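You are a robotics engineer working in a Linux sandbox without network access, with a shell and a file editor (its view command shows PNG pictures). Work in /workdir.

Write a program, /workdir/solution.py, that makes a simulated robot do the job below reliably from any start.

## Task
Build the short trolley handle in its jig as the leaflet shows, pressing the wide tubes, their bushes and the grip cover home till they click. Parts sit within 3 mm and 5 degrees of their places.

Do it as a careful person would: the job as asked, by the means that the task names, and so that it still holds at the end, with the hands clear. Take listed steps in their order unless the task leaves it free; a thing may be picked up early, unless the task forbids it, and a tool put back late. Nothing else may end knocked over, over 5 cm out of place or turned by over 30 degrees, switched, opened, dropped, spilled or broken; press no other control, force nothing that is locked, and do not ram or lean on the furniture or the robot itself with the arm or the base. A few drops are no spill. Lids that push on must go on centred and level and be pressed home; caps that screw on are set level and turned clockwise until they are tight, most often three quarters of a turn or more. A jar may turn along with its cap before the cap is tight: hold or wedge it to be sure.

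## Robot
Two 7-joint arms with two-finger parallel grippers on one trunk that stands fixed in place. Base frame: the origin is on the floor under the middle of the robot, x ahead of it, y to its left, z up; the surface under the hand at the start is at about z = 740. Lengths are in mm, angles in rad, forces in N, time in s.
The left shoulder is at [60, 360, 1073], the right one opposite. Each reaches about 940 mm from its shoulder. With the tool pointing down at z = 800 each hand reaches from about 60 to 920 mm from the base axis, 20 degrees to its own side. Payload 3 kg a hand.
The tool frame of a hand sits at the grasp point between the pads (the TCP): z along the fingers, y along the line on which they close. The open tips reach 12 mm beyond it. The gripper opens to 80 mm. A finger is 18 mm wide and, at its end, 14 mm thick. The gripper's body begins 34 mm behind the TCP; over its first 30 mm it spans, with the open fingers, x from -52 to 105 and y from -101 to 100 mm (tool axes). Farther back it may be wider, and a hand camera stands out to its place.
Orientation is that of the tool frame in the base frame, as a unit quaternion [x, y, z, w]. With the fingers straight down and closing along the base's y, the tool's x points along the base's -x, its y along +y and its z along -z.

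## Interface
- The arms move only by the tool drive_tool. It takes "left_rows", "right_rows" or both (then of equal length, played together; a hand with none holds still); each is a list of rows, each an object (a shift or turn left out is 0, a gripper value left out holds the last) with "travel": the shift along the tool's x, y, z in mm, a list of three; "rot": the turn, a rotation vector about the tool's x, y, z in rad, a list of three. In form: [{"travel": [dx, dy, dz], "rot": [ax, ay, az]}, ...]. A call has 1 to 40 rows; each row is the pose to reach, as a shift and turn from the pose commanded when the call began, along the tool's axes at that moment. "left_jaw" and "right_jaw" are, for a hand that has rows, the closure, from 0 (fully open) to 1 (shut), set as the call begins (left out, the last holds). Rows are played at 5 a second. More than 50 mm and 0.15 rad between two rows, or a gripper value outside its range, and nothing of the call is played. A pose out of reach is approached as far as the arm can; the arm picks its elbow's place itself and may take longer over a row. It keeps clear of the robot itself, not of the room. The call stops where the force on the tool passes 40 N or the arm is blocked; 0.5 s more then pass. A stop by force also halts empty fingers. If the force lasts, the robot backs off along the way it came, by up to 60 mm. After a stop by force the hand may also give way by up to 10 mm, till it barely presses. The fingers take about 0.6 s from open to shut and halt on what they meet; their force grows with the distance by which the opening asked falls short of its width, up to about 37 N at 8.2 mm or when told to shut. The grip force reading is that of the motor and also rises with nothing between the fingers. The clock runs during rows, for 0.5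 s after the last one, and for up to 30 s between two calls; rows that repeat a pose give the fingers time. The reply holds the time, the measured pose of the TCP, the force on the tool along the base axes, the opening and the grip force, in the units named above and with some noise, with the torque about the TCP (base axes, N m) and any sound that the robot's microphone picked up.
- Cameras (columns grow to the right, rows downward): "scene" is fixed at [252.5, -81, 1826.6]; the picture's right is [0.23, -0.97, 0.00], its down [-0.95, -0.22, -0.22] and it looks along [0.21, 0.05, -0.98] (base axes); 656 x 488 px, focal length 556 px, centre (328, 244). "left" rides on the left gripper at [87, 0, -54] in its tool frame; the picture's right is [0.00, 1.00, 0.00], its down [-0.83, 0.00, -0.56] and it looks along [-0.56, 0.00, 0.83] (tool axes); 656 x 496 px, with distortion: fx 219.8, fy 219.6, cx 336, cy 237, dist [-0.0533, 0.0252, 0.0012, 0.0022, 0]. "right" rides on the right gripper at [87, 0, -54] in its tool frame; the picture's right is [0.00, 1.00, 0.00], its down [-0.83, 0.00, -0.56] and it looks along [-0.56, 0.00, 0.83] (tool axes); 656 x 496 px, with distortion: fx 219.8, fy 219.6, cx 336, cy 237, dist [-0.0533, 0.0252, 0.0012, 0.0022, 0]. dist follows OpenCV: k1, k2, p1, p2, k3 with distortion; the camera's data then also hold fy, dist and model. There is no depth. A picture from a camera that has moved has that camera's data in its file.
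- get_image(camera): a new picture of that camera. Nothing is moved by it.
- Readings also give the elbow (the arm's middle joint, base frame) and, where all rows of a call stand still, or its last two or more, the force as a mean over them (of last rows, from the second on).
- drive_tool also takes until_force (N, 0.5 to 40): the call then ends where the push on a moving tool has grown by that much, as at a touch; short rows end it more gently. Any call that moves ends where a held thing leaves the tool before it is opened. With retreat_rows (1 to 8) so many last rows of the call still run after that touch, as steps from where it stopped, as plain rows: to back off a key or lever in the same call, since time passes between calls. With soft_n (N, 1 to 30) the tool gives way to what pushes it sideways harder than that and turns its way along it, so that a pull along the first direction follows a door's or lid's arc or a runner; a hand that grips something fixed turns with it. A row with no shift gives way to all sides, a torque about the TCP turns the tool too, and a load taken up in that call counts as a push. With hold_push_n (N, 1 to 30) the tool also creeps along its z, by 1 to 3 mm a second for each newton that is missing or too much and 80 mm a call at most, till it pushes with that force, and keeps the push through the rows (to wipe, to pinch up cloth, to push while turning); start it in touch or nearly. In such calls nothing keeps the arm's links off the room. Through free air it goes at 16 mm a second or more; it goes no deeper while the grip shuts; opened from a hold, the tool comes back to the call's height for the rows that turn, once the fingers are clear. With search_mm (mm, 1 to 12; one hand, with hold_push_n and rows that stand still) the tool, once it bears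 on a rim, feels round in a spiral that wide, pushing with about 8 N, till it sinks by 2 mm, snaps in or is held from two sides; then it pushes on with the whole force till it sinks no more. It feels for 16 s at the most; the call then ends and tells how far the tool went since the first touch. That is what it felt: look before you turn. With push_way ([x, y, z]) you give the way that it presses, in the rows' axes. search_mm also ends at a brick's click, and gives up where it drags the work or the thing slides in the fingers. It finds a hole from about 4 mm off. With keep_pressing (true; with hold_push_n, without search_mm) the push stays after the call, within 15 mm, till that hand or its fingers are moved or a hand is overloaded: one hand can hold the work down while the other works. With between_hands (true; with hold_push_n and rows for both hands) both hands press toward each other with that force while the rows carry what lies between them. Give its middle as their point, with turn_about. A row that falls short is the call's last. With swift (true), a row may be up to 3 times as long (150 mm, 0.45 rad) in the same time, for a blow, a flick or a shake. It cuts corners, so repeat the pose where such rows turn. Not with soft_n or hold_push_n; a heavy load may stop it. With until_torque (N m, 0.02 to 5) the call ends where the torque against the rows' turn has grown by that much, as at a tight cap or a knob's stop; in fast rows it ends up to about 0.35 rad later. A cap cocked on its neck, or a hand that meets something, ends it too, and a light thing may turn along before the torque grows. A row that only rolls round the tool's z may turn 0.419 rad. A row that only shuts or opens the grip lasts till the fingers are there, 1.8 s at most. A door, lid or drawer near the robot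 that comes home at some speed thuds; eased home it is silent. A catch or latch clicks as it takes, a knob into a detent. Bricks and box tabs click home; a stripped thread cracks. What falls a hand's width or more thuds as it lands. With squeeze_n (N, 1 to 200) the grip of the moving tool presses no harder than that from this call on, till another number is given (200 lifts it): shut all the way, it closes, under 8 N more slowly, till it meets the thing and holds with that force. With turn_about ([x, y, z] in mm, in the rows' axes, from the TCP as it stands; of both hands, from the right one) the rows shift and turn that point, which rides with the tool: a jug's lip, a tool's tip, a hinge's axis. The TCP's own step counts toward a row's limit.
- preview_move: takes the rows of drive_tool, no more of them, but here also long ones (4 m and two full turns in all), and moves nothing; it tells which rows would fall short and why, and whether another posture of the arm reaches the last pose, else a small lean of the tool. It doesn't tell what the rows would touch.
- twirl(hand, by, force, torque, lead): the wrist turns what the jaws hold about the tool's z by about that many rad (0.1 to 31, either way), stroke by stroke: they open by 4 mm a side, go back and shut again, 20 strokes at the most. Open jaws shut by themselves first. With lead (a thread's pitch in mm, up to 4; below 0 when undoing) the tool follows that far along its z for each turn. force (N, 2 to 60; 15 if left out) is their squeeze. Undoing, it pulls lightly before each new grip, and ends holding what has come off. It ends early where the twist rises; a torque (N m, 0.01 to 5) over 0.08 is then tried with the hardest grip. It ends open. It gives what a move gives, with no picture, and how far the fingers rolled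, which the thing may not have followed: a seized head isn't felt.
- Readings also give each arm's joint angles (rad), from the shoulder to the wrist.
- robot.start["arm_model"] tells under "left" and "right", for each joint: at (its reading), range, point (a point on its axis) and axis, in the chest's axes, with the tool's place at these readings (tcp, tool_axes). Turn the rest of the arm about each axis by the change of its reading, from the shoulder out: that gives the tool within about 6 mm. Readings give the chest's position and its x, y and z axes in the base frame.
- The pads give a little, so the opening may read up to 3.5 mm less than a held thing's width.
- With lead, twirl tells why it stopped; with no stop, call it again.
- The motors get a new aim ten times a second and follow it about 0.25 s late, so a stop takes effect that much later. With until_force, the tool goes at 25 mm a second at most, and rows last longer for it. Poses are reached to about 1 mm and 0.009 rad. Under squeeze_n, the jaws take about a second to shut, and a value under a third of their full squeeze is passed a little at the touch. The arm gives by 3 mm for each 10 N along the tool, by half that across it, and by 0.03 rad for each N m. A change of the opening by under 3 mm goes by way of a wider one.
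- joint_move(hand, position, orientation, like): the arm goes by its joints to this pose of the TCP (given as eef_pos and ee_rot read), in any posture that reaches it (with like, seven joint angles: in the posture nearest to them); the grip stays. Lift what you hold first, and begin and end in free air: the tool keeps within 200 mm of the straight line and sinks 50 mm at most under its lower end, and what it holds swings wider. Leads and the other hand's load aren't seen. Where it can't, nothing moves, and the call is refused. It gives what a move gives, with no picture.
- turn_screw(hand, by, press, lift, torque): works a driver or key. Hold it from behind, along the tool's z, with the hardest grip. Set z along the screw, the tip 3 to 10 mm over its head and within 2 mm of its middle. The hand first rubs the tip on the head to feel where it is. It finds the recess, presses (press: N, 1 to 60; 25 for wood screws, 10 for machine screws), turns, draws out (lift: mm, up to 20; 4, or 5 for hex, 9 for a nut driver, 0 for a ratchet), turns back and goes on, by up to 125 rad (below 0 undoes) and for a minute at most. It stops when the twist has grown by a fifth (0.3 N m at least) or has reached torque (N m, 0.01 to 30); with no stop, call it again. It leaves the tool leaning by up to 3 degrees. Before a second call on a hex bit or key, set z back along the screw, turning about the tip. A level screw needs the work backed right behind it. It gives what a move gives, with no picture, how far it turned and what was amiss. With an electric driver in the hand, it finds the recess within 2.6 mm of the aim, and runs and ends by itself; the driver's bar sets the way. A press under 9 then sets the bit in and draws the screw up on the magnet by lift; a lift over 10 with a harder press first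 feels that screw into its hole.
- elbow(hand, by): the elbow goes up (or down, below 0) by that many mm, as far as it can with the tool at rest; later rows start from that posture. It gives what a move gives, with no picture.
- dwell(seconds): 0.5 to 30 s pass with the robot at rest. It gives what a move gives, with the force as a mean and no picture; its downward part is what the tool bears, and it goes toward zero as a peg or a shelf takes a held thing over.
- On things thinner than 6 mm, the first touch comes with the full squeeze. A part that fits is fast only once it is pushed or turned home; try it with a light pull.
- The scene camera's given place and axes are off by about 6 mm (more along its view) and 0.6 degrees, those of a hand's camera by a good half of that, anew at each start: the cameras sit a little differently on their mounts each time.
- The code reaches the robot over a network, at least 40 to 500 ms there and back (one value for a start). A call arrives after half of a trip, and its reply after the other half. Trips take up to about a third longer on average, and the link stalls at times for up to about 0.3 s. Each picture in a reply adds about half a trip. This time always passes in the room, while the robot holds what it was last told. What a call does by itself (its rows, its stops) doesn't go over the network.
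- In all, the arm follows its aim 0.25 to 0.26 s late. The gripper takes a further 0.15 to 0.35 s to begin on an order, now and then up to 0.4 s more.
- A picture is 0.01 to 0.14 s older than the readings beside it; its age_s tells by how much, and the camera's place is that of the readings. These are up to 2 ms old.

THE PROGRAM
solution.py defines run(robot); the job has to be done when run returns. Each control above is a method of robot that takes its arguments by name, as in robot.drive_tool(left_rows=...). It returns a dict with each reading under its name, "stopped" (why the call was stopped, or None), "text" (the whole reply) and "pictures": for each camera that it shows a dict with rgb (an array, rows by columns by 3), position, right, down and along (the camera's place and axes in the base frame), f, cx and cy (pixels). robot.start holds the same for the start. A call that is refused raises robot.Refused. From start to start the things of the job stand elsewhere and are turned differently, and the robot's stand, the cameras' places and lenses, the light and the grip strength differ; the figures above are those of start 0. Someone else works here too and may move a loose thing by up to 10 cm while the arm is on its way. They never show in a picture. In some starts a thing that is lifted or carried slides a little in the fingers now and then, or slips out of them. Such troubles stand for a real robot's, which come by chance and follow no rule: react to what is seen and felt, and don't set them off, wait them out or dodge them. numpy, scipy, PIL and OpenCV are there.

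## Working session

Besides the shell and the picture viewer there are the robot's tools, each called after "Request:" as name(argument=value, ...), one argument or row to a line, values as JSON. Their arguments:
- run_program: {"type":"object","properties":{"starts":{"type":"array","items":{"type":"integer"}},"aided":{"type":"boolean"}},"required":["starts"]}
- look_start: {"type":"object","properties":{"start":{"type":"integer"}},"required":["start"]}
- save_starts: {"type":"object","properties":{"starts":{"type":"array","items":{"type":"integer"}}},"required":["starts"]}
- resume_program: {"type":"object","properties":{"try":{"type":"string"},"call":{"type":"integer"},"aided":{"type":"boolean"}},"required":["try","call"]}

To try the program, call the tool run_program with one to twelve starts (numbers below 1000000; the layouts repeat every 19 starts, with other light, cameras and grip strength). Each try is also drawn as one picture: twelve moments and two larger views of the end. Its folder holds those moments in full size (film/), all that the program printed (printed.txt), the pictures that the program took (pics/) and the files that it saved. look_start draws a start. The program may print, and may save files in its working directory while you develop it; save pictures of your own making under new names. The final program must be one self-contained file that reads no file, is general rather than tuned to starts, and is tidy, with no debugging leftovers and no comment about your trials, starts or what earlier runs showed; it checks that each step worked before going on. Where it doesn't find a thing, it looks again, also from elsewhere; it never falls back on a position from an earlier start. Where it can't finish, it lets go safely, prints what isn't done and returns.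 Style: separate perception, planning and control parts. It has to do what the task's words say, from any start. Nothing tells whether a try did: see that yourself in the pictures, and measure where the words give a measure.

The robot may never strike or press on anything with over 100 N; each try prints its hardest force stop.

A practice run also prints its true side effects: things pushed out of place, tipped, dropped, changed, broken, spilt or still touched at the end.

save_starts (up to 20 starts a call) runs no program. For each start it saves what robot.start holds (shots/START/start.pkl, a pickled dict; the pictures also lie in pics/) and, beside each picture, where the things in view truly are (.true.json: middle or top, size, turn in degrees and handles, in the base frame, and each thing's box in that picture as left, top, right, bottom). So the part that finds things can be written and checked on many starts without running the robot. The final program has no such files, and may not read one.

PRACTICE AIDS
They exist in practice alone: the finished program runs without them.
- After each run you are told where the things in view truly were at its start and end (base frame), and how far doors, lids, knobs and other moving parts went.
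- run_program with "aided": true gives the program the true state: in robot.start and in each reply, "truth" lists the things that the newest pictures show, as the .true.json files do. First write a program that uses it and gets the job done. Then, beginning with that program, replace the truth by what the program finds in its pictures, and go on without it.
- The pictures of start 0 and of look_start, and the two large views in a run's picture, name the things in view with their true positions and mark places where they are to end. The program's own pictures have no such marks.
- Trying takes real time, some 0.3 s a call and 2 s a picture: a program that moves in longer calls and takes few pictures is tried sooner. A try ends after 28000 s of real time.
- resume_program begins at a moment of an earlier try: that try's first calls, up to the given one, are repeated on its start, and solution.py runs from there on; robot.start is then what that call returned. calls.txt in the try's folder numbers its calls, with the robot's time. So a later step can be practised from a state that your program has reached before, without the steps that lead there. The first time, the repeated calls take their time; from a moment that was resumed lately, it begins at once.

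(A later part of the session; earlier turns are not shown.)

```bash
cd /workdir; cat src/00_head.py src/10_geometry.py src/20_parts.py
```

```text
"""Builds the trolley handle in its jig, in the leaflet's order.

Perception (View, Finder, World) fits block models of the kit to the pictures of the hands' cameras,
which it first calibrates on the jig. Planning (Arm, Terrain, Planner) chooses viewpoints, ways, a hand
and a grasp; a part that can't go straight to its seat is first set down anew, handed over or pushed clear.
Control (Hand, Builder) feels each part into its seat, presses it home, listens for the click and looks
at the result. A part that has been moved, has slid or has fallen is looked for and taken again.
"""

import copy
import itertools
from contextlib import suppress
from dataclasses import dataclass, replace
from functools import cached_property, lru_cache

import cv2
import numpy as np
from scipy import ndimage
from scipy.spatial import ConvexHull, cKDTree
from scipy.spatial.transform import Rotation

# Perception
PIXEL_ORIGIN = -0.5                         # pixels are counted from the picture's corner
LAST_FREE_ROW = 400                         # below it a hand's camera sees its own gripper
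FINE_REACH = 3                              # within so many pixels inner edges are matched too
LEAST_TIPPING_ANGLE = 0.14                  # of a pose in which a part stays
WORK_AREA = (750.0, 100.0), (420.0, 720.0)  # the middle and half the size of the patch that is searched
DOUBTFUL, LIKELY, SURE = 0.3, 0.52, 0.7     # grades of a fit's merit

# Planning
SHOULDER = (60.0, 360.0)
WRIST_RADIUS = 58.0
JOINT_MARGIN = 0.08
ROW_TURN = 0.12
HEADROOM = 18.0                             # over anything that a hand passes
TIP_GAP = 1.0                               # between the fingertips and the table
SLACKS = 16.0, 9.0                          # by how much the fingers open wider than a part
MOST_LEAN = np.radians(52)
MEETING_HEIGHT = 1170.0                     # of a handover
STAND_OFF = 110.0                           # from how far one hand comes straight at the other
AWKWARD = 4.0                               # the cost above which other plans are weighed too

# Control
FULL_OPENING = 80.0
AIM_FILTER = 0.3                            # the least share of a pose's error that the next move takes out
LONGEST_SLIDE = 24                          # of a part in the fingers
ATTEMPTS = 16                               # moves for one step
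DEBUG = {}  # DEV
def log(*a): pass  # DEV
def trace(*a): pass  # DEV
def snapshot(*a): pass  # DEV


# ======================================================================
# Geometry: poses are 4 x 4 matrices, lengths mm, angles rad
# ======================================================================

X, Y, Z = np.eye(3)
DEG = np.pi / 180
BOTH = (1, -1)


def pose(rotation=np.eye(3), position=(0, 0, 0)):
    T = np.eye(4)
    T[:3, :3] = rotation
    T[:3, 3] = position
    return T


def shift(x=0.0, y=0.0, z=0.0):
    return pose(position=(x, y, z))


def turn(rotvec):
    return pose(cv2.Rodrigues(np.array(rotvec, float))[0])


def twist(v):
    """The pose made of the shift v[:3] and the rotation vector v[3:]."""
    T = turn(v[3:6])
    T[:3, 3] = v[:3]
    return T


def untwist(T):
    return np.r_[T[:3, 3], Rotation.from_matrix(T[:3, :3]).as_rotvec()]


def inverse(T):
    return pose(T[:3, :3].T, -T[:3, :3].T @ T[:3, 3])


def about(point, T):
    """The move T, made about a point instead of the origin."""
    return shift(*point) @ T @ shift(*-np.asarray(point))


def carry(T, points):
    """The points as one pose, or each of a stack of poses, places them."""
    moved = np.asarray(points, float) @ T[..., :3, :3].swapaxes(-1, -2)
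    return moved + (T[:3, 3] if T.ndim == 2 else T[:, None, :3, 3])


def lattice(*axes):
    return np.stack(np.meshgrid(*axes, indexing="ij"), -1).reshape(-1, len(axes))


def length(v):
    return np.linalg.norm(v, axis=-1)


def angle_between(A, B):
    return np.arccos(np.clip((np.sum(A[:3, :3] * B[:3, :3]) - 1) / 2, -1, 1))


def wrap(angle):
    return (angle + np.pi) % (2 * np.pi) - np.pi


def at_height(T, z):
    return shift(z=z - T[2, 3]) @ T


def stack(rotations, positions):
    """Many poses from as many rotations and positions."""
    poses = np.tile(np.eye(4), (len(positions), 1, 1))
    poses[:, :3, :3], poses[:, :3, 3] = rotations, positions
    return poses


class Block:
    """An upright prism with rounded corners, less the prisms in `holes`."""

    SIDES = np.array([X, Y, (X + Y) / 2 ** 0.5, (X - Y) / 2 ** 0.5, Z])

    def __init__(self, size, span, radius=0.0, at=(0, 0), holes=(), colour=None, rims=(0, 1)):
        self.half = np.array([size[0], size[1], span[1] - span[0]]) / 2
        self.centre = np.array([at[0], at[1], (span[0] + span[1]) / 2])
        self.span, self.radius, self.holes, self.colour, self.rims = span, radius, holes, colour, rims
        corner = (self.half[0] + self.half[1] - 2 * radius) / 2 ** 0.5 + radius
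        self.extent = np.array([self.half[0], self.half[1], corner, corner, self.half[2]])
        self.corners = self.centre + self.half * list(itertools.product(BOTH, repeat=3))

    def holds(self, points, grow=0.0):
        return np.all(np.abs((points - self.centre) @ self.SIDES.T) <= self.extent + grow, -1)

    def skin(self, step):
        points = lattice(*(np.linspace(-h, h, int(2 * h / step) + 2) for h in self.half))
        points = points[np.any(np.abs(points) == self.half, 1)]
        core = np.clip(points[:, :2], self.radius - self.half[:2], self.half[:2] - self.radius)
        out = points[:, :2] - core
        points[:, :2] = core + out * np.minimum(1, self.radius / (length(out) + 1e-9))[:, None]
        return points + self.centre

    def crossing(self, eye, rays, grow):
        """Where the rays from the eye enter and leave the prism, in ray lengths."""
        offset = self.SIDES @ (self.centre - eye)
        slope = 1 / (self.SIDES @ rays.T + 1e-12)
        middle, reach = offset[:, None] * slope, (self.extent + grow)[:, None] * np.abs(slope)
        return (middle - reach).max(0), (middle + reach).min(0)

    def outline(self, z, step):
        """Points round the prism at height z, and the step from each to the next."""
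        core, points = self.half[:2] - self.radius, []
        corners = core * np.array([[1, 1], [-1, 1], [-1, -1], [1, -1], [1, 1]])
        for k in range(4):
            out = np.array([-np.sin(k * np.pi / 2), np.cos(k * np.pi / 2)])
            n = int(self.radius * np.pi / 2 / step + 0.53)
            for a in (k + (np.arange(n) + 0.5) / max(n, 1)) * np.pi / 2:
                way = np.array([np.cos(a), np.sin(a)]) * self.radius
                points.append([*(corners[k] + way), z, -way[1] * np.pi / 2 / n, way[0] * np.pi / 2 / n, 0])
            side = corners[k + 1] - corners[k]
            n = min(int(length(side) / step + 0.53), 60)
            for t in (np.arange(n) + 0.5) / max(n, 1):
                points.append([*(corners[k] + t * side + out * self.radius), z, *(side / n), 0])
        return np.reshape(points, (-1, 6)) + [*self.centre[:2], 0, 0, 0, 0]

    def flanks(self, eye, step):
        """Points on the two upright lines that bound the prism as the eye sees it."""
        way = eye[:2] - self.centre[:2]
        if np.all(np.abs(way) < self.half[:2] + 1):
            return np.zeros((0, 6))
        corners = (self.half[:2] - self.radius) * np.array([[1, 1], [-1, 1], [-1, -1], [1, -1]])
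        rays = corners - way
        ahead = np.arctan2(-way[1], -way[0])
        bearings = wrap(np.arctan2(rays[:, 1], rays[:, 0]) - ahead)
        n = max(int(2 * self.half[2] / step + 0.53), 1)
        points = []
        for sign in (1, -1):
            grazing = bearings + sign * np.arcsin(np.minimum(self.radius / length(rays), 1))
            k = np.argmax(sign * grazing)
            a = ahead + grazing[k]
            spot = self.centre[:2] + corners[k] + sign * self.radius * np.array([-np.sin(a), np.cos(a)])
            rise = 2 * self.half[2] / n
            points += [[*spot, self.span[0] + (i + 0.5) * rise, 0, 0, rise] for i in range(n)]
        return np.array(points)


class Shape:
    """A rigid thing made of blocks. Its frame lies in the middle of its underside."""

    STEP = 1.5

    def __init__(self, name, colour, blocks, reversible=False):
        self.name, self.colour, self.blocks = name, colour, blocks
        self.colours = sorted({b.colour or colour for b in blocks})
        self.corners = np.vstack([block.corners for block in blocks])
        self.low, self.high = self.corners.min(0), self.corners.max(0)
        self.size, self.centre = self.high - self.low, (self.high + self.low) / 2
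        self.radius = length(self.size) / 2
        self.round = len(blocks) == 1 and blocks[0].radius == blocks[0].half[0]
        self.symmetries = [about(self.centre, turn(axis * np.pi)) for axis in (0 * Z, Z, X, Y)[:2 + 2 * reversible]]
        self.rims = [b.outline(b.span[k], self.STEP)
                     for solid in blocks for b in (solid, *solid.holes) for k in b.rims]

    def turn_between(self, A, B):
        """The angle by which two poses of the shape differ, as far as that can be seen."""
        if self.round:
            return np.arccos(min(abs(A[:3, 2] @ B[:3, 2]), 1))
        return min(angle_between(A @ S, B) for S in self.symmetries)

    @lru_cache
    def skin(self, step):
        """Points on the outside of the blocks, about `step` apart."""
        return np.vstack([block.skin(step) for block in self.blocks])

    def holds(self, points, grow=0.0):
        """The number of the block in whose matter each point lies, or -1."""
        which = np.full(len(points), -1)
        for k, block in enumerate(self.blocks):
            hollow = np.any([hole.holds(points, -grow) for hole in block.holes], 0)
            which[block.holds(points, grow) & ~hollow] = k
        return which

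    def scatter(self, grow):
        return np.random.default_rng(0).uniform(self.low - grow, self.high + grow, (6000, 3))

    @cached_property
    def matter(self):
        """Points spread through the matter, by colour."""
        points = self.scatter(0)
        points = points[self.holds(points) >= 0][:120]
        colours = np.array([self.blocks[k].colour or self.colour for k in self.holds(points)])
        return {str(colour): points[colours == colour] for colour in set(colours)}

    @cached_property
    def core(self):
        """Points, close together, well within the matter."""
        points = lattice(*(np.arange(low + 1, high, 2.5) for low, high in zip(self.low, self.high)))
        return points[self.holds(points, -0.9) >= 0]

    @cached_property
    def halo(self):
        """Points in the air round the shape."""
        points = self.scatter(9)
        near, far = (np.any([b.holds(points, grow) for b in self.blocks], 0) for grow in (4, 9))
        return points[far & ~near][:80]

    @cached_property
    def balance(self):
        points = self.scatter(0)
        return np.mean([carry(S, points[self.holds(points) >= 0].mean(0)) for S in self.symmetries], 0)

    @cached_property
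    def rests(self):
        """The different poses in which it stays on a level surface, with its centre over the origin."""
        rests = []
        for *down, offset in sorted(ConvexHull(self.corners).equations.tolist(), key=lambda face: face[2]):
            twins = [S[:3, :3] @ down for S in self.symmetries]
            if any(max(twins @ -T[2, :3]) > 0.999 or self.round and abs(down[2] + T[2, 2]) < 0.01 for T in rests):
                continue
            T = pose(Rotation.align_vectors([-Z], [down])[0].as_matrix())
            T = shift(*-carry(T, self.centre)[:2], -offset) @ T
            placed, balance = carry(T, self.corners), carry(T, self.balance)
            sides = ConvexHull(placed[placed[:, 2] < 0.3, :2]).equations
            if -np.max(sides @ [*balance[:2], 1]) > balance[2] * np.tan(LEAST_TIPPING_ANGLE):
                rests.append(T)
        return rests

    def edges(self, eye):
        """Edge points, their steps and their curve numbers for an eye in the shape's frame."""
        curves = self.rims + [b.flanks(eye, self.STEP) for b in self.blocks]
        data = np.vstack(curves)
        return data[:, :3], data[:, 3:], np.repeat(np.arange(len(curves)), [len(c) for c in curves])

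    def cast(self, eye, rays, grow=0.0):
        """How far each ray goes till it hits the shape (inf: it misses), and which block it hits."""
        depth, which = np.full(len(rays), np.inf), np.zeros(len(rays), int)
        for k, block in enumerate(self.blocks):
            enter, leave = block.crossing(eye, rays, grow * (1 + block.radius / 4))
            near = np.flatnonzero((enter < leave) & (leave > 0))
            enter, leave = enter[near], leave[near]
            gaps = [hole.crossing(eye, rays[near], abs(grow) + 0.01) for hole in block.holes]
            for start, end in gaps + gaps[-2::-1]:
                enter = np.where((start <= enter) & (enter < end), end, enter)
            hit = (enter < leave) & (enter < depth[near])
            depth[near[hit]], which[near[hit]] = enter[hit], k
        return depth, which


# ======================================================================
# The kit: its parts, and the leaflet's steps
# ======================================================================

TABLE = 740.0
LEGS = (70, -70)


def funnel(mouth, bore, span, at=(0, 0)):
    """A bore whose upper end is chamfered."""
    low, high = span
    return [Block(mouth, (high - 1.6, high), 1, at, rims=(1,)), Block(bore, (low, high - 1.6), 0, at)]


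def cylinder(diameter, span, at=(0, 0), **options):
    return Block((diameter, diameter), span, diameter / 2, at, **options)


JIG = Shape("jig", "green", [
    Block((249.6, 83.7), (0, 9.4), 3),
    Block((198, 49.3), (9.4, 14.3), 3, holes=[Block((191.3, 41), (9.4, 14.3))], colour="metal"),
    *(cylinder(10.5, (9.4, 10.4), (116 * i, 33 * j), colour="metal", rims=(0,)) for i in BOTH for j in BOTH),
    *(cylinder(9, (9.4, 14.4), (116 * i, 33 * j), colour="metal", rims=()) for i in BOTH for j in BOTH)])
FOOT = Shape("foot bracket", "black", [
    Block((189.6, 39.7), (0, 15.4), 3),
    *(Block((36.2, 28.1), (15.4, 33.6), 3, (x, 0), funnel((31.7, 23.8), (28.6, 20.6), (15.8, 33.6), (x, 0)))
      for x in LEGS)])
WIDE_TUBE = Shape("wide tube", "gloss", [
    Block((27.7, 19.8), (0, 80), 2.5, holes=[Block((24.2, 16.2), (0, 80), 1)])], reversible=True)
BUSH = Shape("guide bush", "white", [
    Block((36, 27.9), (0, 9.7), 3, holes=[Block((30, 22), (0, 8), 1), Block((22.7, 14.5), (8, 9.7), rims=())]),
    Block((29.8, 21.9), (9.7, 21.8), 3, holes=funnel((26.1, 17.7), (22.7, 14.5), (8, 21.8)))])
NARROW_TUBE = Shape("narrow tube", "steel", [
    Block((22, 13.9), (0, 13.6), 2.5, colour="black"),
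    Block((22, 13.9), (13.6, 119.8), 2.5, holes=[Block((18.5, 10.3), (40, 119.8), 1, rims=(1,))], rims=(1,))])
BEZEL = Shape("top bezel", "grey", [
    Block((191.7, 39.5), (0, 11.9), 6,
          holes=[hole for x in LEGS for hole in funnel((34.2, 26), (31, 23.1), (0, 11.9), (x, 0))])])
SHELL = Shape("grip shell", "black", [
    Block((175.9, 33.8), (12.2, 29.7), 6, holes=[
        Block((170.2, 28), (15.9, 29.7)),
        *(hole for x in LEGS for hole in funnel((10.1, 10.1), (7, 7), (12.2, 15.9), (x, 0)))]),
    *(Block((30.5, 22.7), (0, 12.2), 3, (x, 0), [Block((25.5, 17.5), (0, 12.2), 1, (x, 0), rims=(0,))])
      for x in LEGS),
    *(cylinder(7, (15.9, 27), (30 * i, 0)) for i in BOTH),
    *(Block((3.8, 6.3), (15.9, 43.8), 0, (52.1 * i, 10.6 * j)) for i in BOTH for j in BOTH),
    *(Block((6, 11.6), (15.9, 43.8), 0, (81.9 * i, 0)) for i in BOTH)])
SPRING = Shape("return spring", "coil", [cylinder(12, (0, 22))], reversible=True)
ROD = Shape("push rod", "brass", [cylinder(5.9, (0, 104.6))], reversible=True)
BAR = Shape("button bar", "white", [
    Block((155.6, 13.9), (0, 5.7), 1), Block((35.6, 13.6), (5.7, 19), 3, colour="red")])
COVER = Shape("grip cover", "grey", [
    Block((175.7, 34.1), (0, 18.4), 6, holes=[Block((37.8, 15.4), (15.7, 18.4)), Block((170.6, 28.6), (0, 15.7))])])
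TUBE_STAND = Shape("tube stand", "beige", [
    Block((183.5, 115.6), (0, 7.2), 3),
    *(block for y in (30, -30) for block in (
        Block((36, 28.1), (7.2, 21.6), 3, (-62, y), [Block((30, 22), (7.2, 21.6), 0, (-62, y))]),
        Block((30, 22.3), (7.2, 25.6), 3, (4, y), [Block((24, 16), (7.2, 25.6), 0, (4, y))]),
        cylinder(15.7, (7.2, 29.5), (64, y), holes=[cylinder(8, (7.2, 29.5), (64, y))])))])
SPRING_STAND = Shape("spring stand", "beige", [
    Block((79.9, 35.7), (0, 5.3), 3), *(cylinder(6, (5.3, 16), (22 * i, 0)) for i in BOTH)])
LEAFLET = Shape("leaflet", "white", [Block((420, 320), (0, 2))])
LEAFLET_ROOM = Shape("room for the leaflet", "white", [Block((430, 340), (0, 7))])
LEAFLET_FOOT = Shape("leaflet's foot", "white", [Block((430, 200), (0, 3), at=(0, 100))])
JIG.rests = TUBE_STAND.rests = SPRING_STAND.rests = [np.eye(4)]
LEAFLET.rests = [turn(X * 55 * DEG) @ shift(y=160)]
LEAFLET.matter = {"white": lattice(np.linspace(-206, 206, 16), (-157, -152, -145, -130, -100), [1])}
LEAFLET.halo = carry(inverse(LEAFLET.rests[0]), np.vstack([
    lattice(np.linspace(-200, 200, 16), (-4, -10, -25), [2]), lattice((-235, -215, 215, 235), (10, 30, 50), [2])]))

PARTS = BAR, FOOT, SHELL, BEZEL, COVER, WIDE_TUBE, NARROW_TUBE, ROD, BUSH, SPRING   # the plainest to see first
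STAND_SLOTS = [(shape, shift(x, y, 8)) for shape, x in ((NARROW_TUBE, 4), (ROD, 64)) for y in (30, -30)]


@dataclass(frozen=True)
class Step:
    """One part going to its seat, `x` along the jig and `z` over the table."""

    shape: Shape
    x: float
    z: float
    entry: float            # how far over its seat it first meets the others
    press: float = 8.0      # the force that seats it
    drop: float = 0.0       # from how far over its seat it slides home by itself
    clicks: bool = False

    @property
    def seat(self):
        return shift(self.x, 0, self.z)


STEPS = [
    Step(FOOT, 0, 10, entry=5),
    *(Step(WIDE_TUBE, x, 26, entry=18, press=12, clicks=True) for x in LEGS),
    *(Step(BUSH, x, 98, entry=8, press=12, clicks=True) for x in LEGS),
    *(Step(NARROW_TUBE, x, 26, entry=94) for x in LEGS),
    Step(BEZEL, 0, 108, entry=12),
    Step(SHELL, 0, 134, entry=12),
    *(Step(SPRING, 30 * side, 150, entry=12, press=0, drop=4) for side in BOTH),
    *(Step(ROD, x, 66, entry=84, press=0, drop=36) for x in LEGS),
    Step(BAR, 0, 172, entry=6, press=0),
    Step(COVER, 0, 164, entry=14, press=12, clicks=True)]


@lru_cache
def fingers(opening):
    """The fingers as they stand before the hand's camera, in the tool frame."""
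    return Shape("fingers", "metal", [block for side in BOTH for block in (
        Block((20, 15), (-7, 13), at=(0, side * (opening / 2 + 7))),
        Block((23, 22), (-22, -5), at=(0, side * (opening / 2 + 14))),
        Block((26, 24), (-40, -22), at=(0, side * (opening / 2 + 20))))])
```

```bash
cd /workdir; cat src/30_view.py
```

```text
# ======================================================================
# Perception: pictures, and how well a shape fits them
# ======================================================================

# Ranges of lightness, redness and blueness, as logarithms of the ratio to the table's.
COLOURS = {
    "table": [(-0.70, 0.22), (-0.035, 0.032), (-0.028, 0.028)],
    "green": [(-1.20, -0.15), (-0.30, -0.04), (-0.13, -0.01)],
    "metal": [(-1.30, 0.40), (-0.10, 0.17), (0.00, 0.10)],
    "black": [(-3.00, -0.60), (-0.09, 0.28), (-0.04, 0.19)],
    "gloss": [(-3.00, 0.20), (0.07, 0.28), (0.05, 0.20)],
    "grey": [(-0.75, 0.14), (0.08, 0.19), (0.05, 0.12)],
    "white": [(-0.55, 0.70), (0.10, 0.23), (-0.012, 0.058)],
    "beige": [(-0.60, 0.60), (0.12, 0.26), (-0.14, -0.018)],
    "steel": [(-0.42, 0.60), (0.04, 0.22), (-0.09, 0.11)],
    "coil": [(-1.10, 0.35), (0.04, 0.19), (0.008, 0.095)],
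    "brass": [(-0.90, 0.50), (0.12, 0.55), (-1.00, -0.13)],
    "red": [(-1.30, 0.10), (0.52, 1.60), (-0.09, 0.09)]}
EVEN_COLOURS = "green", "black", "gloss", "grey", "beige"       # against which another part shows
TABLE_IN_ANY_LIGHT = [(-1.30, 0.30), (-0.035, 0.07), (-0.028, 0.045)]
COLOUR_BLUR = np.array([0.15, 0.025, 0.02], np.float32)


def alike(colour):
    """The colours that can be taken for this one."""
    own = np.array(COLOURS[colour])
    return [name for name, other in COLOURS.items() if colour == "coil"
            or np.all(np.minimum(own, other)[:, 1] + COLOUR_BLUR / 2 > np.maximum(own, other)[:, 0])]


def camera_pose(picture):
    axes = np.transpose([picture["right"], picture["down"], picture["along"]])
    return pose(Rotation.from_matrix(axes).as_matrix(), picture["position"])


def tones(rgb):
    """Lightness, redness and blueness of each pixel against the table, the commonest greenish colour."""
    red, green, blue = cv2.split(np.log(cv2.GaussianBlur(rgb.astype(np.float32), (0, 0), 0.6) + 12))
    tone = np.dstack([(red + green + blue) / 3, red - green, blue - green])
    some = tone[::4, ::4].reshape(-1, 3)
    some = some[(some[:, 1] + some[:, 2] < -0.12) & (some[:, 0] > 4.3)]
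    if len(some):
        votes = cKDTree(some * [0.15, 1, 1]).query_ball_point(some[::40] * [0.15, 1, 1], 0.015, return_length=True)
        mode = some[::40][votes.argmax()]
        tone -= np.median(some[length((some - mode) * [0.15, 1, 1]) < 0.035], 0)
    tone[..., 1] -= 0.07 * np.clip(tone[..., 0], -0.5, 0.3)
    return cv2.split(tone)


def colour_shares(rgb):
    """For each colour, a picture of how well the pixels have it, from 0 to 255."""
    def share(ranges, shadow=0):
        depths = [np.minimum(t + more - low, high - t) / blur
                  for t, more, (low, high), blur in zip(tone, (shadow, 0, 0), ranges, COLOUR_BLUR)]
        return np.clip(np.min(depths, 0) + 0.5, 0, 1)

    lightness, _, _ = tone = tones(rgb)
    around = cv2.medianBlur(np.clip(64 * (lightness + 3), 0, 255).astype(np.uint8), 21) / np.float32(64) - 3
    texture = cv2.GaussianBlur(np.abs(cv2.GaussianBlur(lightness, (0, 0), 0.5) - around), (0, 0), 1.2)
    bare = share(TABLE_IN_ANY_LIGHT) * (texture < 0.04)
    total, weight = (cv2.blur(cv2.blur(image, (49, 49)), (49, 49)) for image in (bare * lightness, bare))
    shadow = np.maximum(-total / (weight + 0.05), 0)
    shares = {colour: share(ranges, shadow * (colour != "table")) for colour, ranges in COLOURS.items()}
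    shares["gloss"] = np.maximum(shares["gloss"], shares["black"])
    shares["coil"] *= np.clip((texture - 0.04) / 0.03, 0, 1)
    return {colour: (255 * image).astype(np.uint8) for colour, image in shares.items()}


class View:
    """A picture of a hand's camera, freed of the lens's distortion, and the hand's state at that time."""

    def __init__(self, picture, hand):
        self.hand, self.tool, self.opening = hand, hand.tool, hand.opening
        self.focal = np.array([picture["f"], picture.get("fy", picture["f"])])
        self.middle = np.array([picture["cx"], picture["cy"]]) + PIXEL_ORIGIN
        self.lens = np.vstack([np.c_[np.diag(self.focal), self.middle], Z])
        self.size = picture["rgb"].shape[1], LAST_FREE_ROW
        maps = cv2.initUndistortRectifyMap(self.lens, np.array(picture.get("dist", np.zeros(5)), float),
                                           None, self.lens, self.size, cv2.CV_32FC1)
        self.rgb = cv2.remap(np.asarray(picture["rgb"], np.uint8), *maps, cv2.INTER_CUBIC,
                             borderMode=cv2.BORDER_REPLICATE)
        whole = cv2.remap(np.ones(picture["rgb"].shape[:2], np.uint8), *maps, cv2.INTER_NEAREST)
        self.field = ndimage.binary_erosion(whole, iterations=5)
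        self.shares = colour_shares(self.rgb)

    @property
    def camera(self):
        return self.tool @ self.hand.mount

    def evidence(self, *colours):
        """For each pixel: 1 if it has one of the colours, -1 if it shows the table, else 0."""
        table = self.shares["table"] / np.float32(255)
        return np.max([self.shares[c] for c in colours], 0) / np.float32(255) * (1 - table) - table

    def pixels(self, points):
        """Pixels of points given in the camera's frame; far outside for those behind it."""
        return np.clip(points[:, :2] / np.maximum(points[:, 2:], 1e-3), -30, 30) * self.focal + self.middle

    def rays(self, pixels):
        return np.c_[(pixels - self.middle) / self.focal, np.ones(len(pixels))]

    def inside(self, pixels):
        return self.field[tuple(np.clip(pixels, 0, np.array(self.size) - 1).astype(int).T[::-1])]

    def screens(self, things):
        """The fingers and the things, as (shape, pose in the camera's frame)."""
        into = inverse(self.camera)
        return [(fingers(round(self.opening)), into @ self.tool), *((t.shape, into @ t.pose) for t in things)]

    def cover(self, bodies, colours=COLOURS):
        """The pixels in and next to the outlines of the bodies' blocks of these colours."""
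        mask = np.zeros(self.size[::-1], np.uint8)
        for shape, T in bodies:
            for block in (block for block in shape.blocks if (block.colour or shape.colour) in colours):
                points = carry(T, block.corners)
                if points[:, 2].min() < 20:
                    points = carry(T, block.skin(20))
                    points = points[points[:, 2] > 10]
                if len(points):
                    cv2.fillConvexPoly(mask, cv2.convexHull(np.rint(self.pixels(points)).astype(np.int32)), 1)
        return cv2.dilate(mask, np.ones((5, 5), np.uint8)) > 0

    @lru_cache(8)
    def unexplained(self, colour, *known):
        """For each pixel: 0 if the known things would account for its having this colour, else 1."""
        bodies, uneven = self.screens(known), set(alike(colour)) - set(EVEN_COLOURS)
        shares = [self.cover(bodies, [even]) * self.shares[even] for even in EVEN_COLOURS]
        return (1 - np.max(shares, 0) / np.float32(255)) * ~self.cover(bodies, uneven)


def sample(image, pixels):
    grid = pixels.astype(np.float32).reshape(-1, pixels.shape[-2], 2) if pixels.size else np.zeros((1, 1, 2), "f")
    values = cv2.remap(image, grid, None, cv2.INTER_LINEAR, borderMode=cv2.BORDER_REPLICATE)
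    return np.resize(values, pixels.shape[:-1] + image.shape[2:]).astype(np.float32)


def unhidden(points, bodies):
    """Which points (camera frame) none of the bodies (shape, pose in the camera's frame) hides."""
    free = np.ones(len(points), bool)
    for shape, T in bodies:
        centre = carry(T, shape.centre)
        along = np.clip(points @ centre / np.sum(points ** 2, 1), 0, 1)
        near = np.flatnonzero(free & (length(points * along[:, None] - centre) < shape.radius + 1))
        if len(near):
            depth, _ = shape.cast(inverse(T)[:3, 3], points[near] @ T[:3, :3], -0.2)
            free[near] = depth > 1
    return free


class Edges:
    """The edges of a shape that a view shows, and where its picture has them."""

    def __init__(self, view, shape, T, screens):
        self.view, self.shape = view, shape
        eye = inverse(T)[:3, 3]
        points, steps, curves = shape.edges(eye)
        keep = np.flatnonzero(view.inside(view.pixels(carry(T, points))))
        keep = keep[unhidden(carry(T, points[keep]), [(shape, T), *screens])]
        self.points, curves = points[keep], curves[keep]
        self.pixels = pixels = view.pixels(carry(T, self.points))
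        along = view.pixels(carry(T, self.points + steps[keep])) - pixels
        spacing = length(along) + 1e-9
        self.along = along / spacing[:, None]
        self.across = self.along[:, ::-1] * [1, -1]
        self.share = np.minimum(spacing / 3, 1)
        before, beyond = (np.isfinite(shape.cast(eye, view.rays(pixels + side * self.across) @ T[:3, :3])[0])
                          for side in (-0.8, 0.8))
        self.outward = before * 1.0 - beyond
        self.room = np.full(len(keep), 20.0)
        if len(keep):
            a, b = cKDTree(pixels).query_pairs(5, output_type="ndarray").T
            twins = (curves[a] != curves[b]) & (np.abs(np.sum(self.along[a] * self.along[b], 1)) > 0.9)
            a, b = a[twins], b[twins]
            gap = np.abs(np.sum((pixels[a] - pixels[b]) * self.across[a], 1))
            np.minimum.at(self.room, np.r_[a, b], np.r_[gap, gap])

    @cached_property
    def evidence(self):
        return self.view.evidence(*self.shape.colours)

    def seek(self, T, reach):
        """Looks across each edge, `reach` pixels to either side, for the step in colour.

        From afar, and for a coil, only the outline counts, where the shape's own colour ends.
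        """
        outline = reach > FINE_REACH or self.shape.colour == "coil"
        pixels = self.view.pixels(carry(T, self.points))
        offsets = np.arange(-np.ceil(reach) - 1.5, np.ceil(reach) + 1.6, 0.5)
        line = pixels[:, None] + offsets[:, None] * self.across[:, None]
        image = self.evidence if outline else self.view.rgb
        profile = sum(sample(image, line + s * self.along[:, None]) for s in (-1.2, 0, 1.2)) / 3
        profile = ndimage.gaussian_filter1d(profile, 2.0 if outline else 1.3, axis=1, order=1, mode="nearest")
        slope = np.maximum(-50 * profile * self.outward[:, None], 0) if outline else 2 * length(profile) / 3 ** 0.5
        slope, offsets = slope[:, 2:-2], offsets[2:-2]
        peak = (slope[:, 1:-1] >= slope[:, :-2]) & (slope[:, 1:-1] > slope[:, 2:])
        merit = peak * np.sqrt(slope[:, 1:-1]) * np.exp(-(offsets[1:-1] / reach) ** 2)
        k, rows = merit.argmax(1) + 1, np.arange(len(pixels))
        before, top, after = slope[rows, k - 1], slope[rows, k], slope[rows, k + 1]
        offset = offsets[k] + np.clip(0.25 * (after - before) / (2 * top - before - after + 1e-9), -0.3, 0.3)
        self.found = pixels + offset[:, None] * self.across
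        self.strength = np.clip((top - 1.5) / 8, 0, 1) * (merit.max(1) > 0)
        self.weight = self.share * self.strength * (0.5 if outline else np.clip((self.room / 4) ** 2, 0.1, 1))

    def misses(self, T):
        return np.sum((self.view.pixels(carry(T, self.points)) - self.found) * self.across, 1)

    def hits(self, T, reach):
        """For each point, from 0 to 1: how nearly a plain edge runs through it."""
        self.seek(T, reach)
        return np.minimum(3 * self.strength, 1) * np.exp(-(2 * self.misses(T) / reach) ** 2)


def fit_edges(sights, spread, reaches=(9, 5, 2.5, 1.5)):
    """Fits parameters so that the shapes' edges lie on those of the pictures.

    A sight is (view, shape, place, screens), where place(x) is the shape's pose in the camera's
    frame. `spread` tells how far each parameter may be from 0.
    """
    scale = np.diag(np.array(spread, float))[:, np.flatnonzero(spread)]
    x, unit = np.zeros(scale.shape[1]), np.eye(scale.shape[1])
    for reach in reaches:
        seen = [(Edges(view, shape, place(scale @ x), screens), place) for view, shape, place, screens in sights]
        seen = [(edges, place) for edges, place in seen if len(edges.points)]
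        for _ in range(2 if seen else 0):
            for edges, place in seen:
                edges.seek(place(scale @ x), reach)
            miss, *nudged = (np.concatenate([edges.misses(place(scale @ (x + d))) for edges, place in seen])
                             for d in (0, *unit * 1e-4))
            slopes = (np.array(nudged) - miss).T / 1e-4
            weight, step = np.concatenate([edges.weight for edges, _ in seen]), np.zeros(len(x))
            for _ in range(4):
                w = weight / (1 + ((miss + slopes @ step) / (0.4 * reach)) ** 2) ** 2
                step = -np.linalg.solve(slopes.T @ (slopes * w[:, None]) + unit, slopes.T @ (w * miss) + x)
            x = x + step
    return scale @ x


@dataclass(eq=False)
class Thing:
    """A shape at a pose in the base frame."""

    shape: Shape
    pose: np.ndarray
    level: bool = True      # it rests on the table in one of its shape's rests
    merit: float = 0.0      # how well the pictures showed it there, up to 1

    @property
    def centre(self):
        return carry(self.pose, self.shape.centre)

    @property
    def uprightness(self):
        return max((self.pose @ S)[2, 2] for S in self.shape.symmetries)

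    @property
    def upright(self):
        return self.uprightness > 0.99

    def skin(self, step):
        return carry(self.pose, self.shape.skin(step))

    def overlaps(self, other):
        points = carry(inverse(other.pose) @ self.pose, np.vstack(list(self.shape.matter.values())))
        return np.mean(other.shape.holds(points) >= 0) > 0.15 or length(self.centre - other.centre) < min(
            *self.shape.size, *other.shape.size) * 0.8


def matter_seen(thing, view, screens, image=None):
    """The evidence for the thing's colour, or else the image, at those points of it that the view shows."""
    found = []
    for colour, points in thing.shape.matter.items():
        points = carry(inverse(view.camera) @ thing.pose, points)
        points = points[view.inside(view.pixels(points))]
        points = points[unhidden(points, screens)]
        if len(points):
            found += list(sample(view.evidence(colour) if image is None else image, view.pixels(points)))
    return np.array(found)


def likeness(thing, views, others):
    """How well the views show the thing: its colour within its outline and not beyond, and its edges."""
    colour, spill, lines = np.zeros((3, 2))
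    for view in views:
        T, screens = inverse(view.camera) @ thing.pose, view.screens(others)
        found = matter_seen(thing, view, screens)
        colour += found.sum(), len(found)
        edges = Edges(view, thing.shape, T, screens)
        if len(edges.points):
            lines += edges.share @ edges.hits(T, 2), edges.share.sum()
            beyond = edges.pixels + 3 * edges.across * edges.outward[:, None]
            clear = unhidden(2000 * view.rays(beyond), [(thing.shape, T), *screens])
            share = edges.share * np.abs(edges.outward) * clear
            spill += share @ np.maximum(sample(view.evidence(thing.shape.colour), beyond), 0), share.sum()
    colour, spill, lines = (total / (count + 5) for total, count in (colour, spill, lines))
    DEBUG['like'] = np.array([colour, spill, lines])  # DEV
    mirrors_table = thing.shape.colour == "steel" and abs(thing.pose[2, 2]) > 0.9
    return (max(colour - spill, lines - 0.35 if mirrors_table else -2) + lines) / 2


def definition(thing, view, nudge):
    """How well the view shows those edges of the thing that the nudge would shift."""
    T, nudged = (inverse(view.camera) @ place for place in (thing.pose, nudge @ thing.pose))
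    edges = Edges(view, thing.shape, T, view.screens([]))
    if not len(edges.points):
        return 0.0
    hits = (edges.hits(T, 2) + edges.hits(T, FINE_REACH + 2)) / 2
    shares = edges.share * np.minimum((edges.misses(nudged) - edges.misses(T)) ** 2, 1)
    return shares @ hits / (shares.sum() + 1)


def refit(thing, views, others, spread=None, frame=np.eye(4), **options):
    """The thing as the views place it. `spread` is its freedom along and about the axes of `frame`."""
    if spread is None:
        spread = [6, 6, 0, 0, 0, 0.2] if thing.level else [6, 6, 6, 0.2, 0.2, 0.2]
    pivot = pose(frame[:3, :3], thing.centre)
    rest = inverse(pivot) @ thing.pose
    x = fit_edges([(view, thing.shape, lambda x, into=inverse(view.camera) @ pivot: into @ twist(x) @ rest,
                    view.screens(others)) for view in views], spread, **options)
    fitted = Thing(thing.shape, pivot @ twist(x) @ rest, thing.level)
    fitted.merit = likeness(fitted, views, others)
    fitted.note = DEBUG['like']  # DEV
    return fitted


def best_views(thing, views, others, count):
    """The views that show most of the thing, and largest."""
    worth = [len(matter_seen(thing, view, view.screens(others))) / length(view.camera[:3, 3] - thing.centre) ** 2
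             for view in views]
    return [views[k] for k in np.argsort(worth)[::-1][:count] if worth[k] > 0]
```

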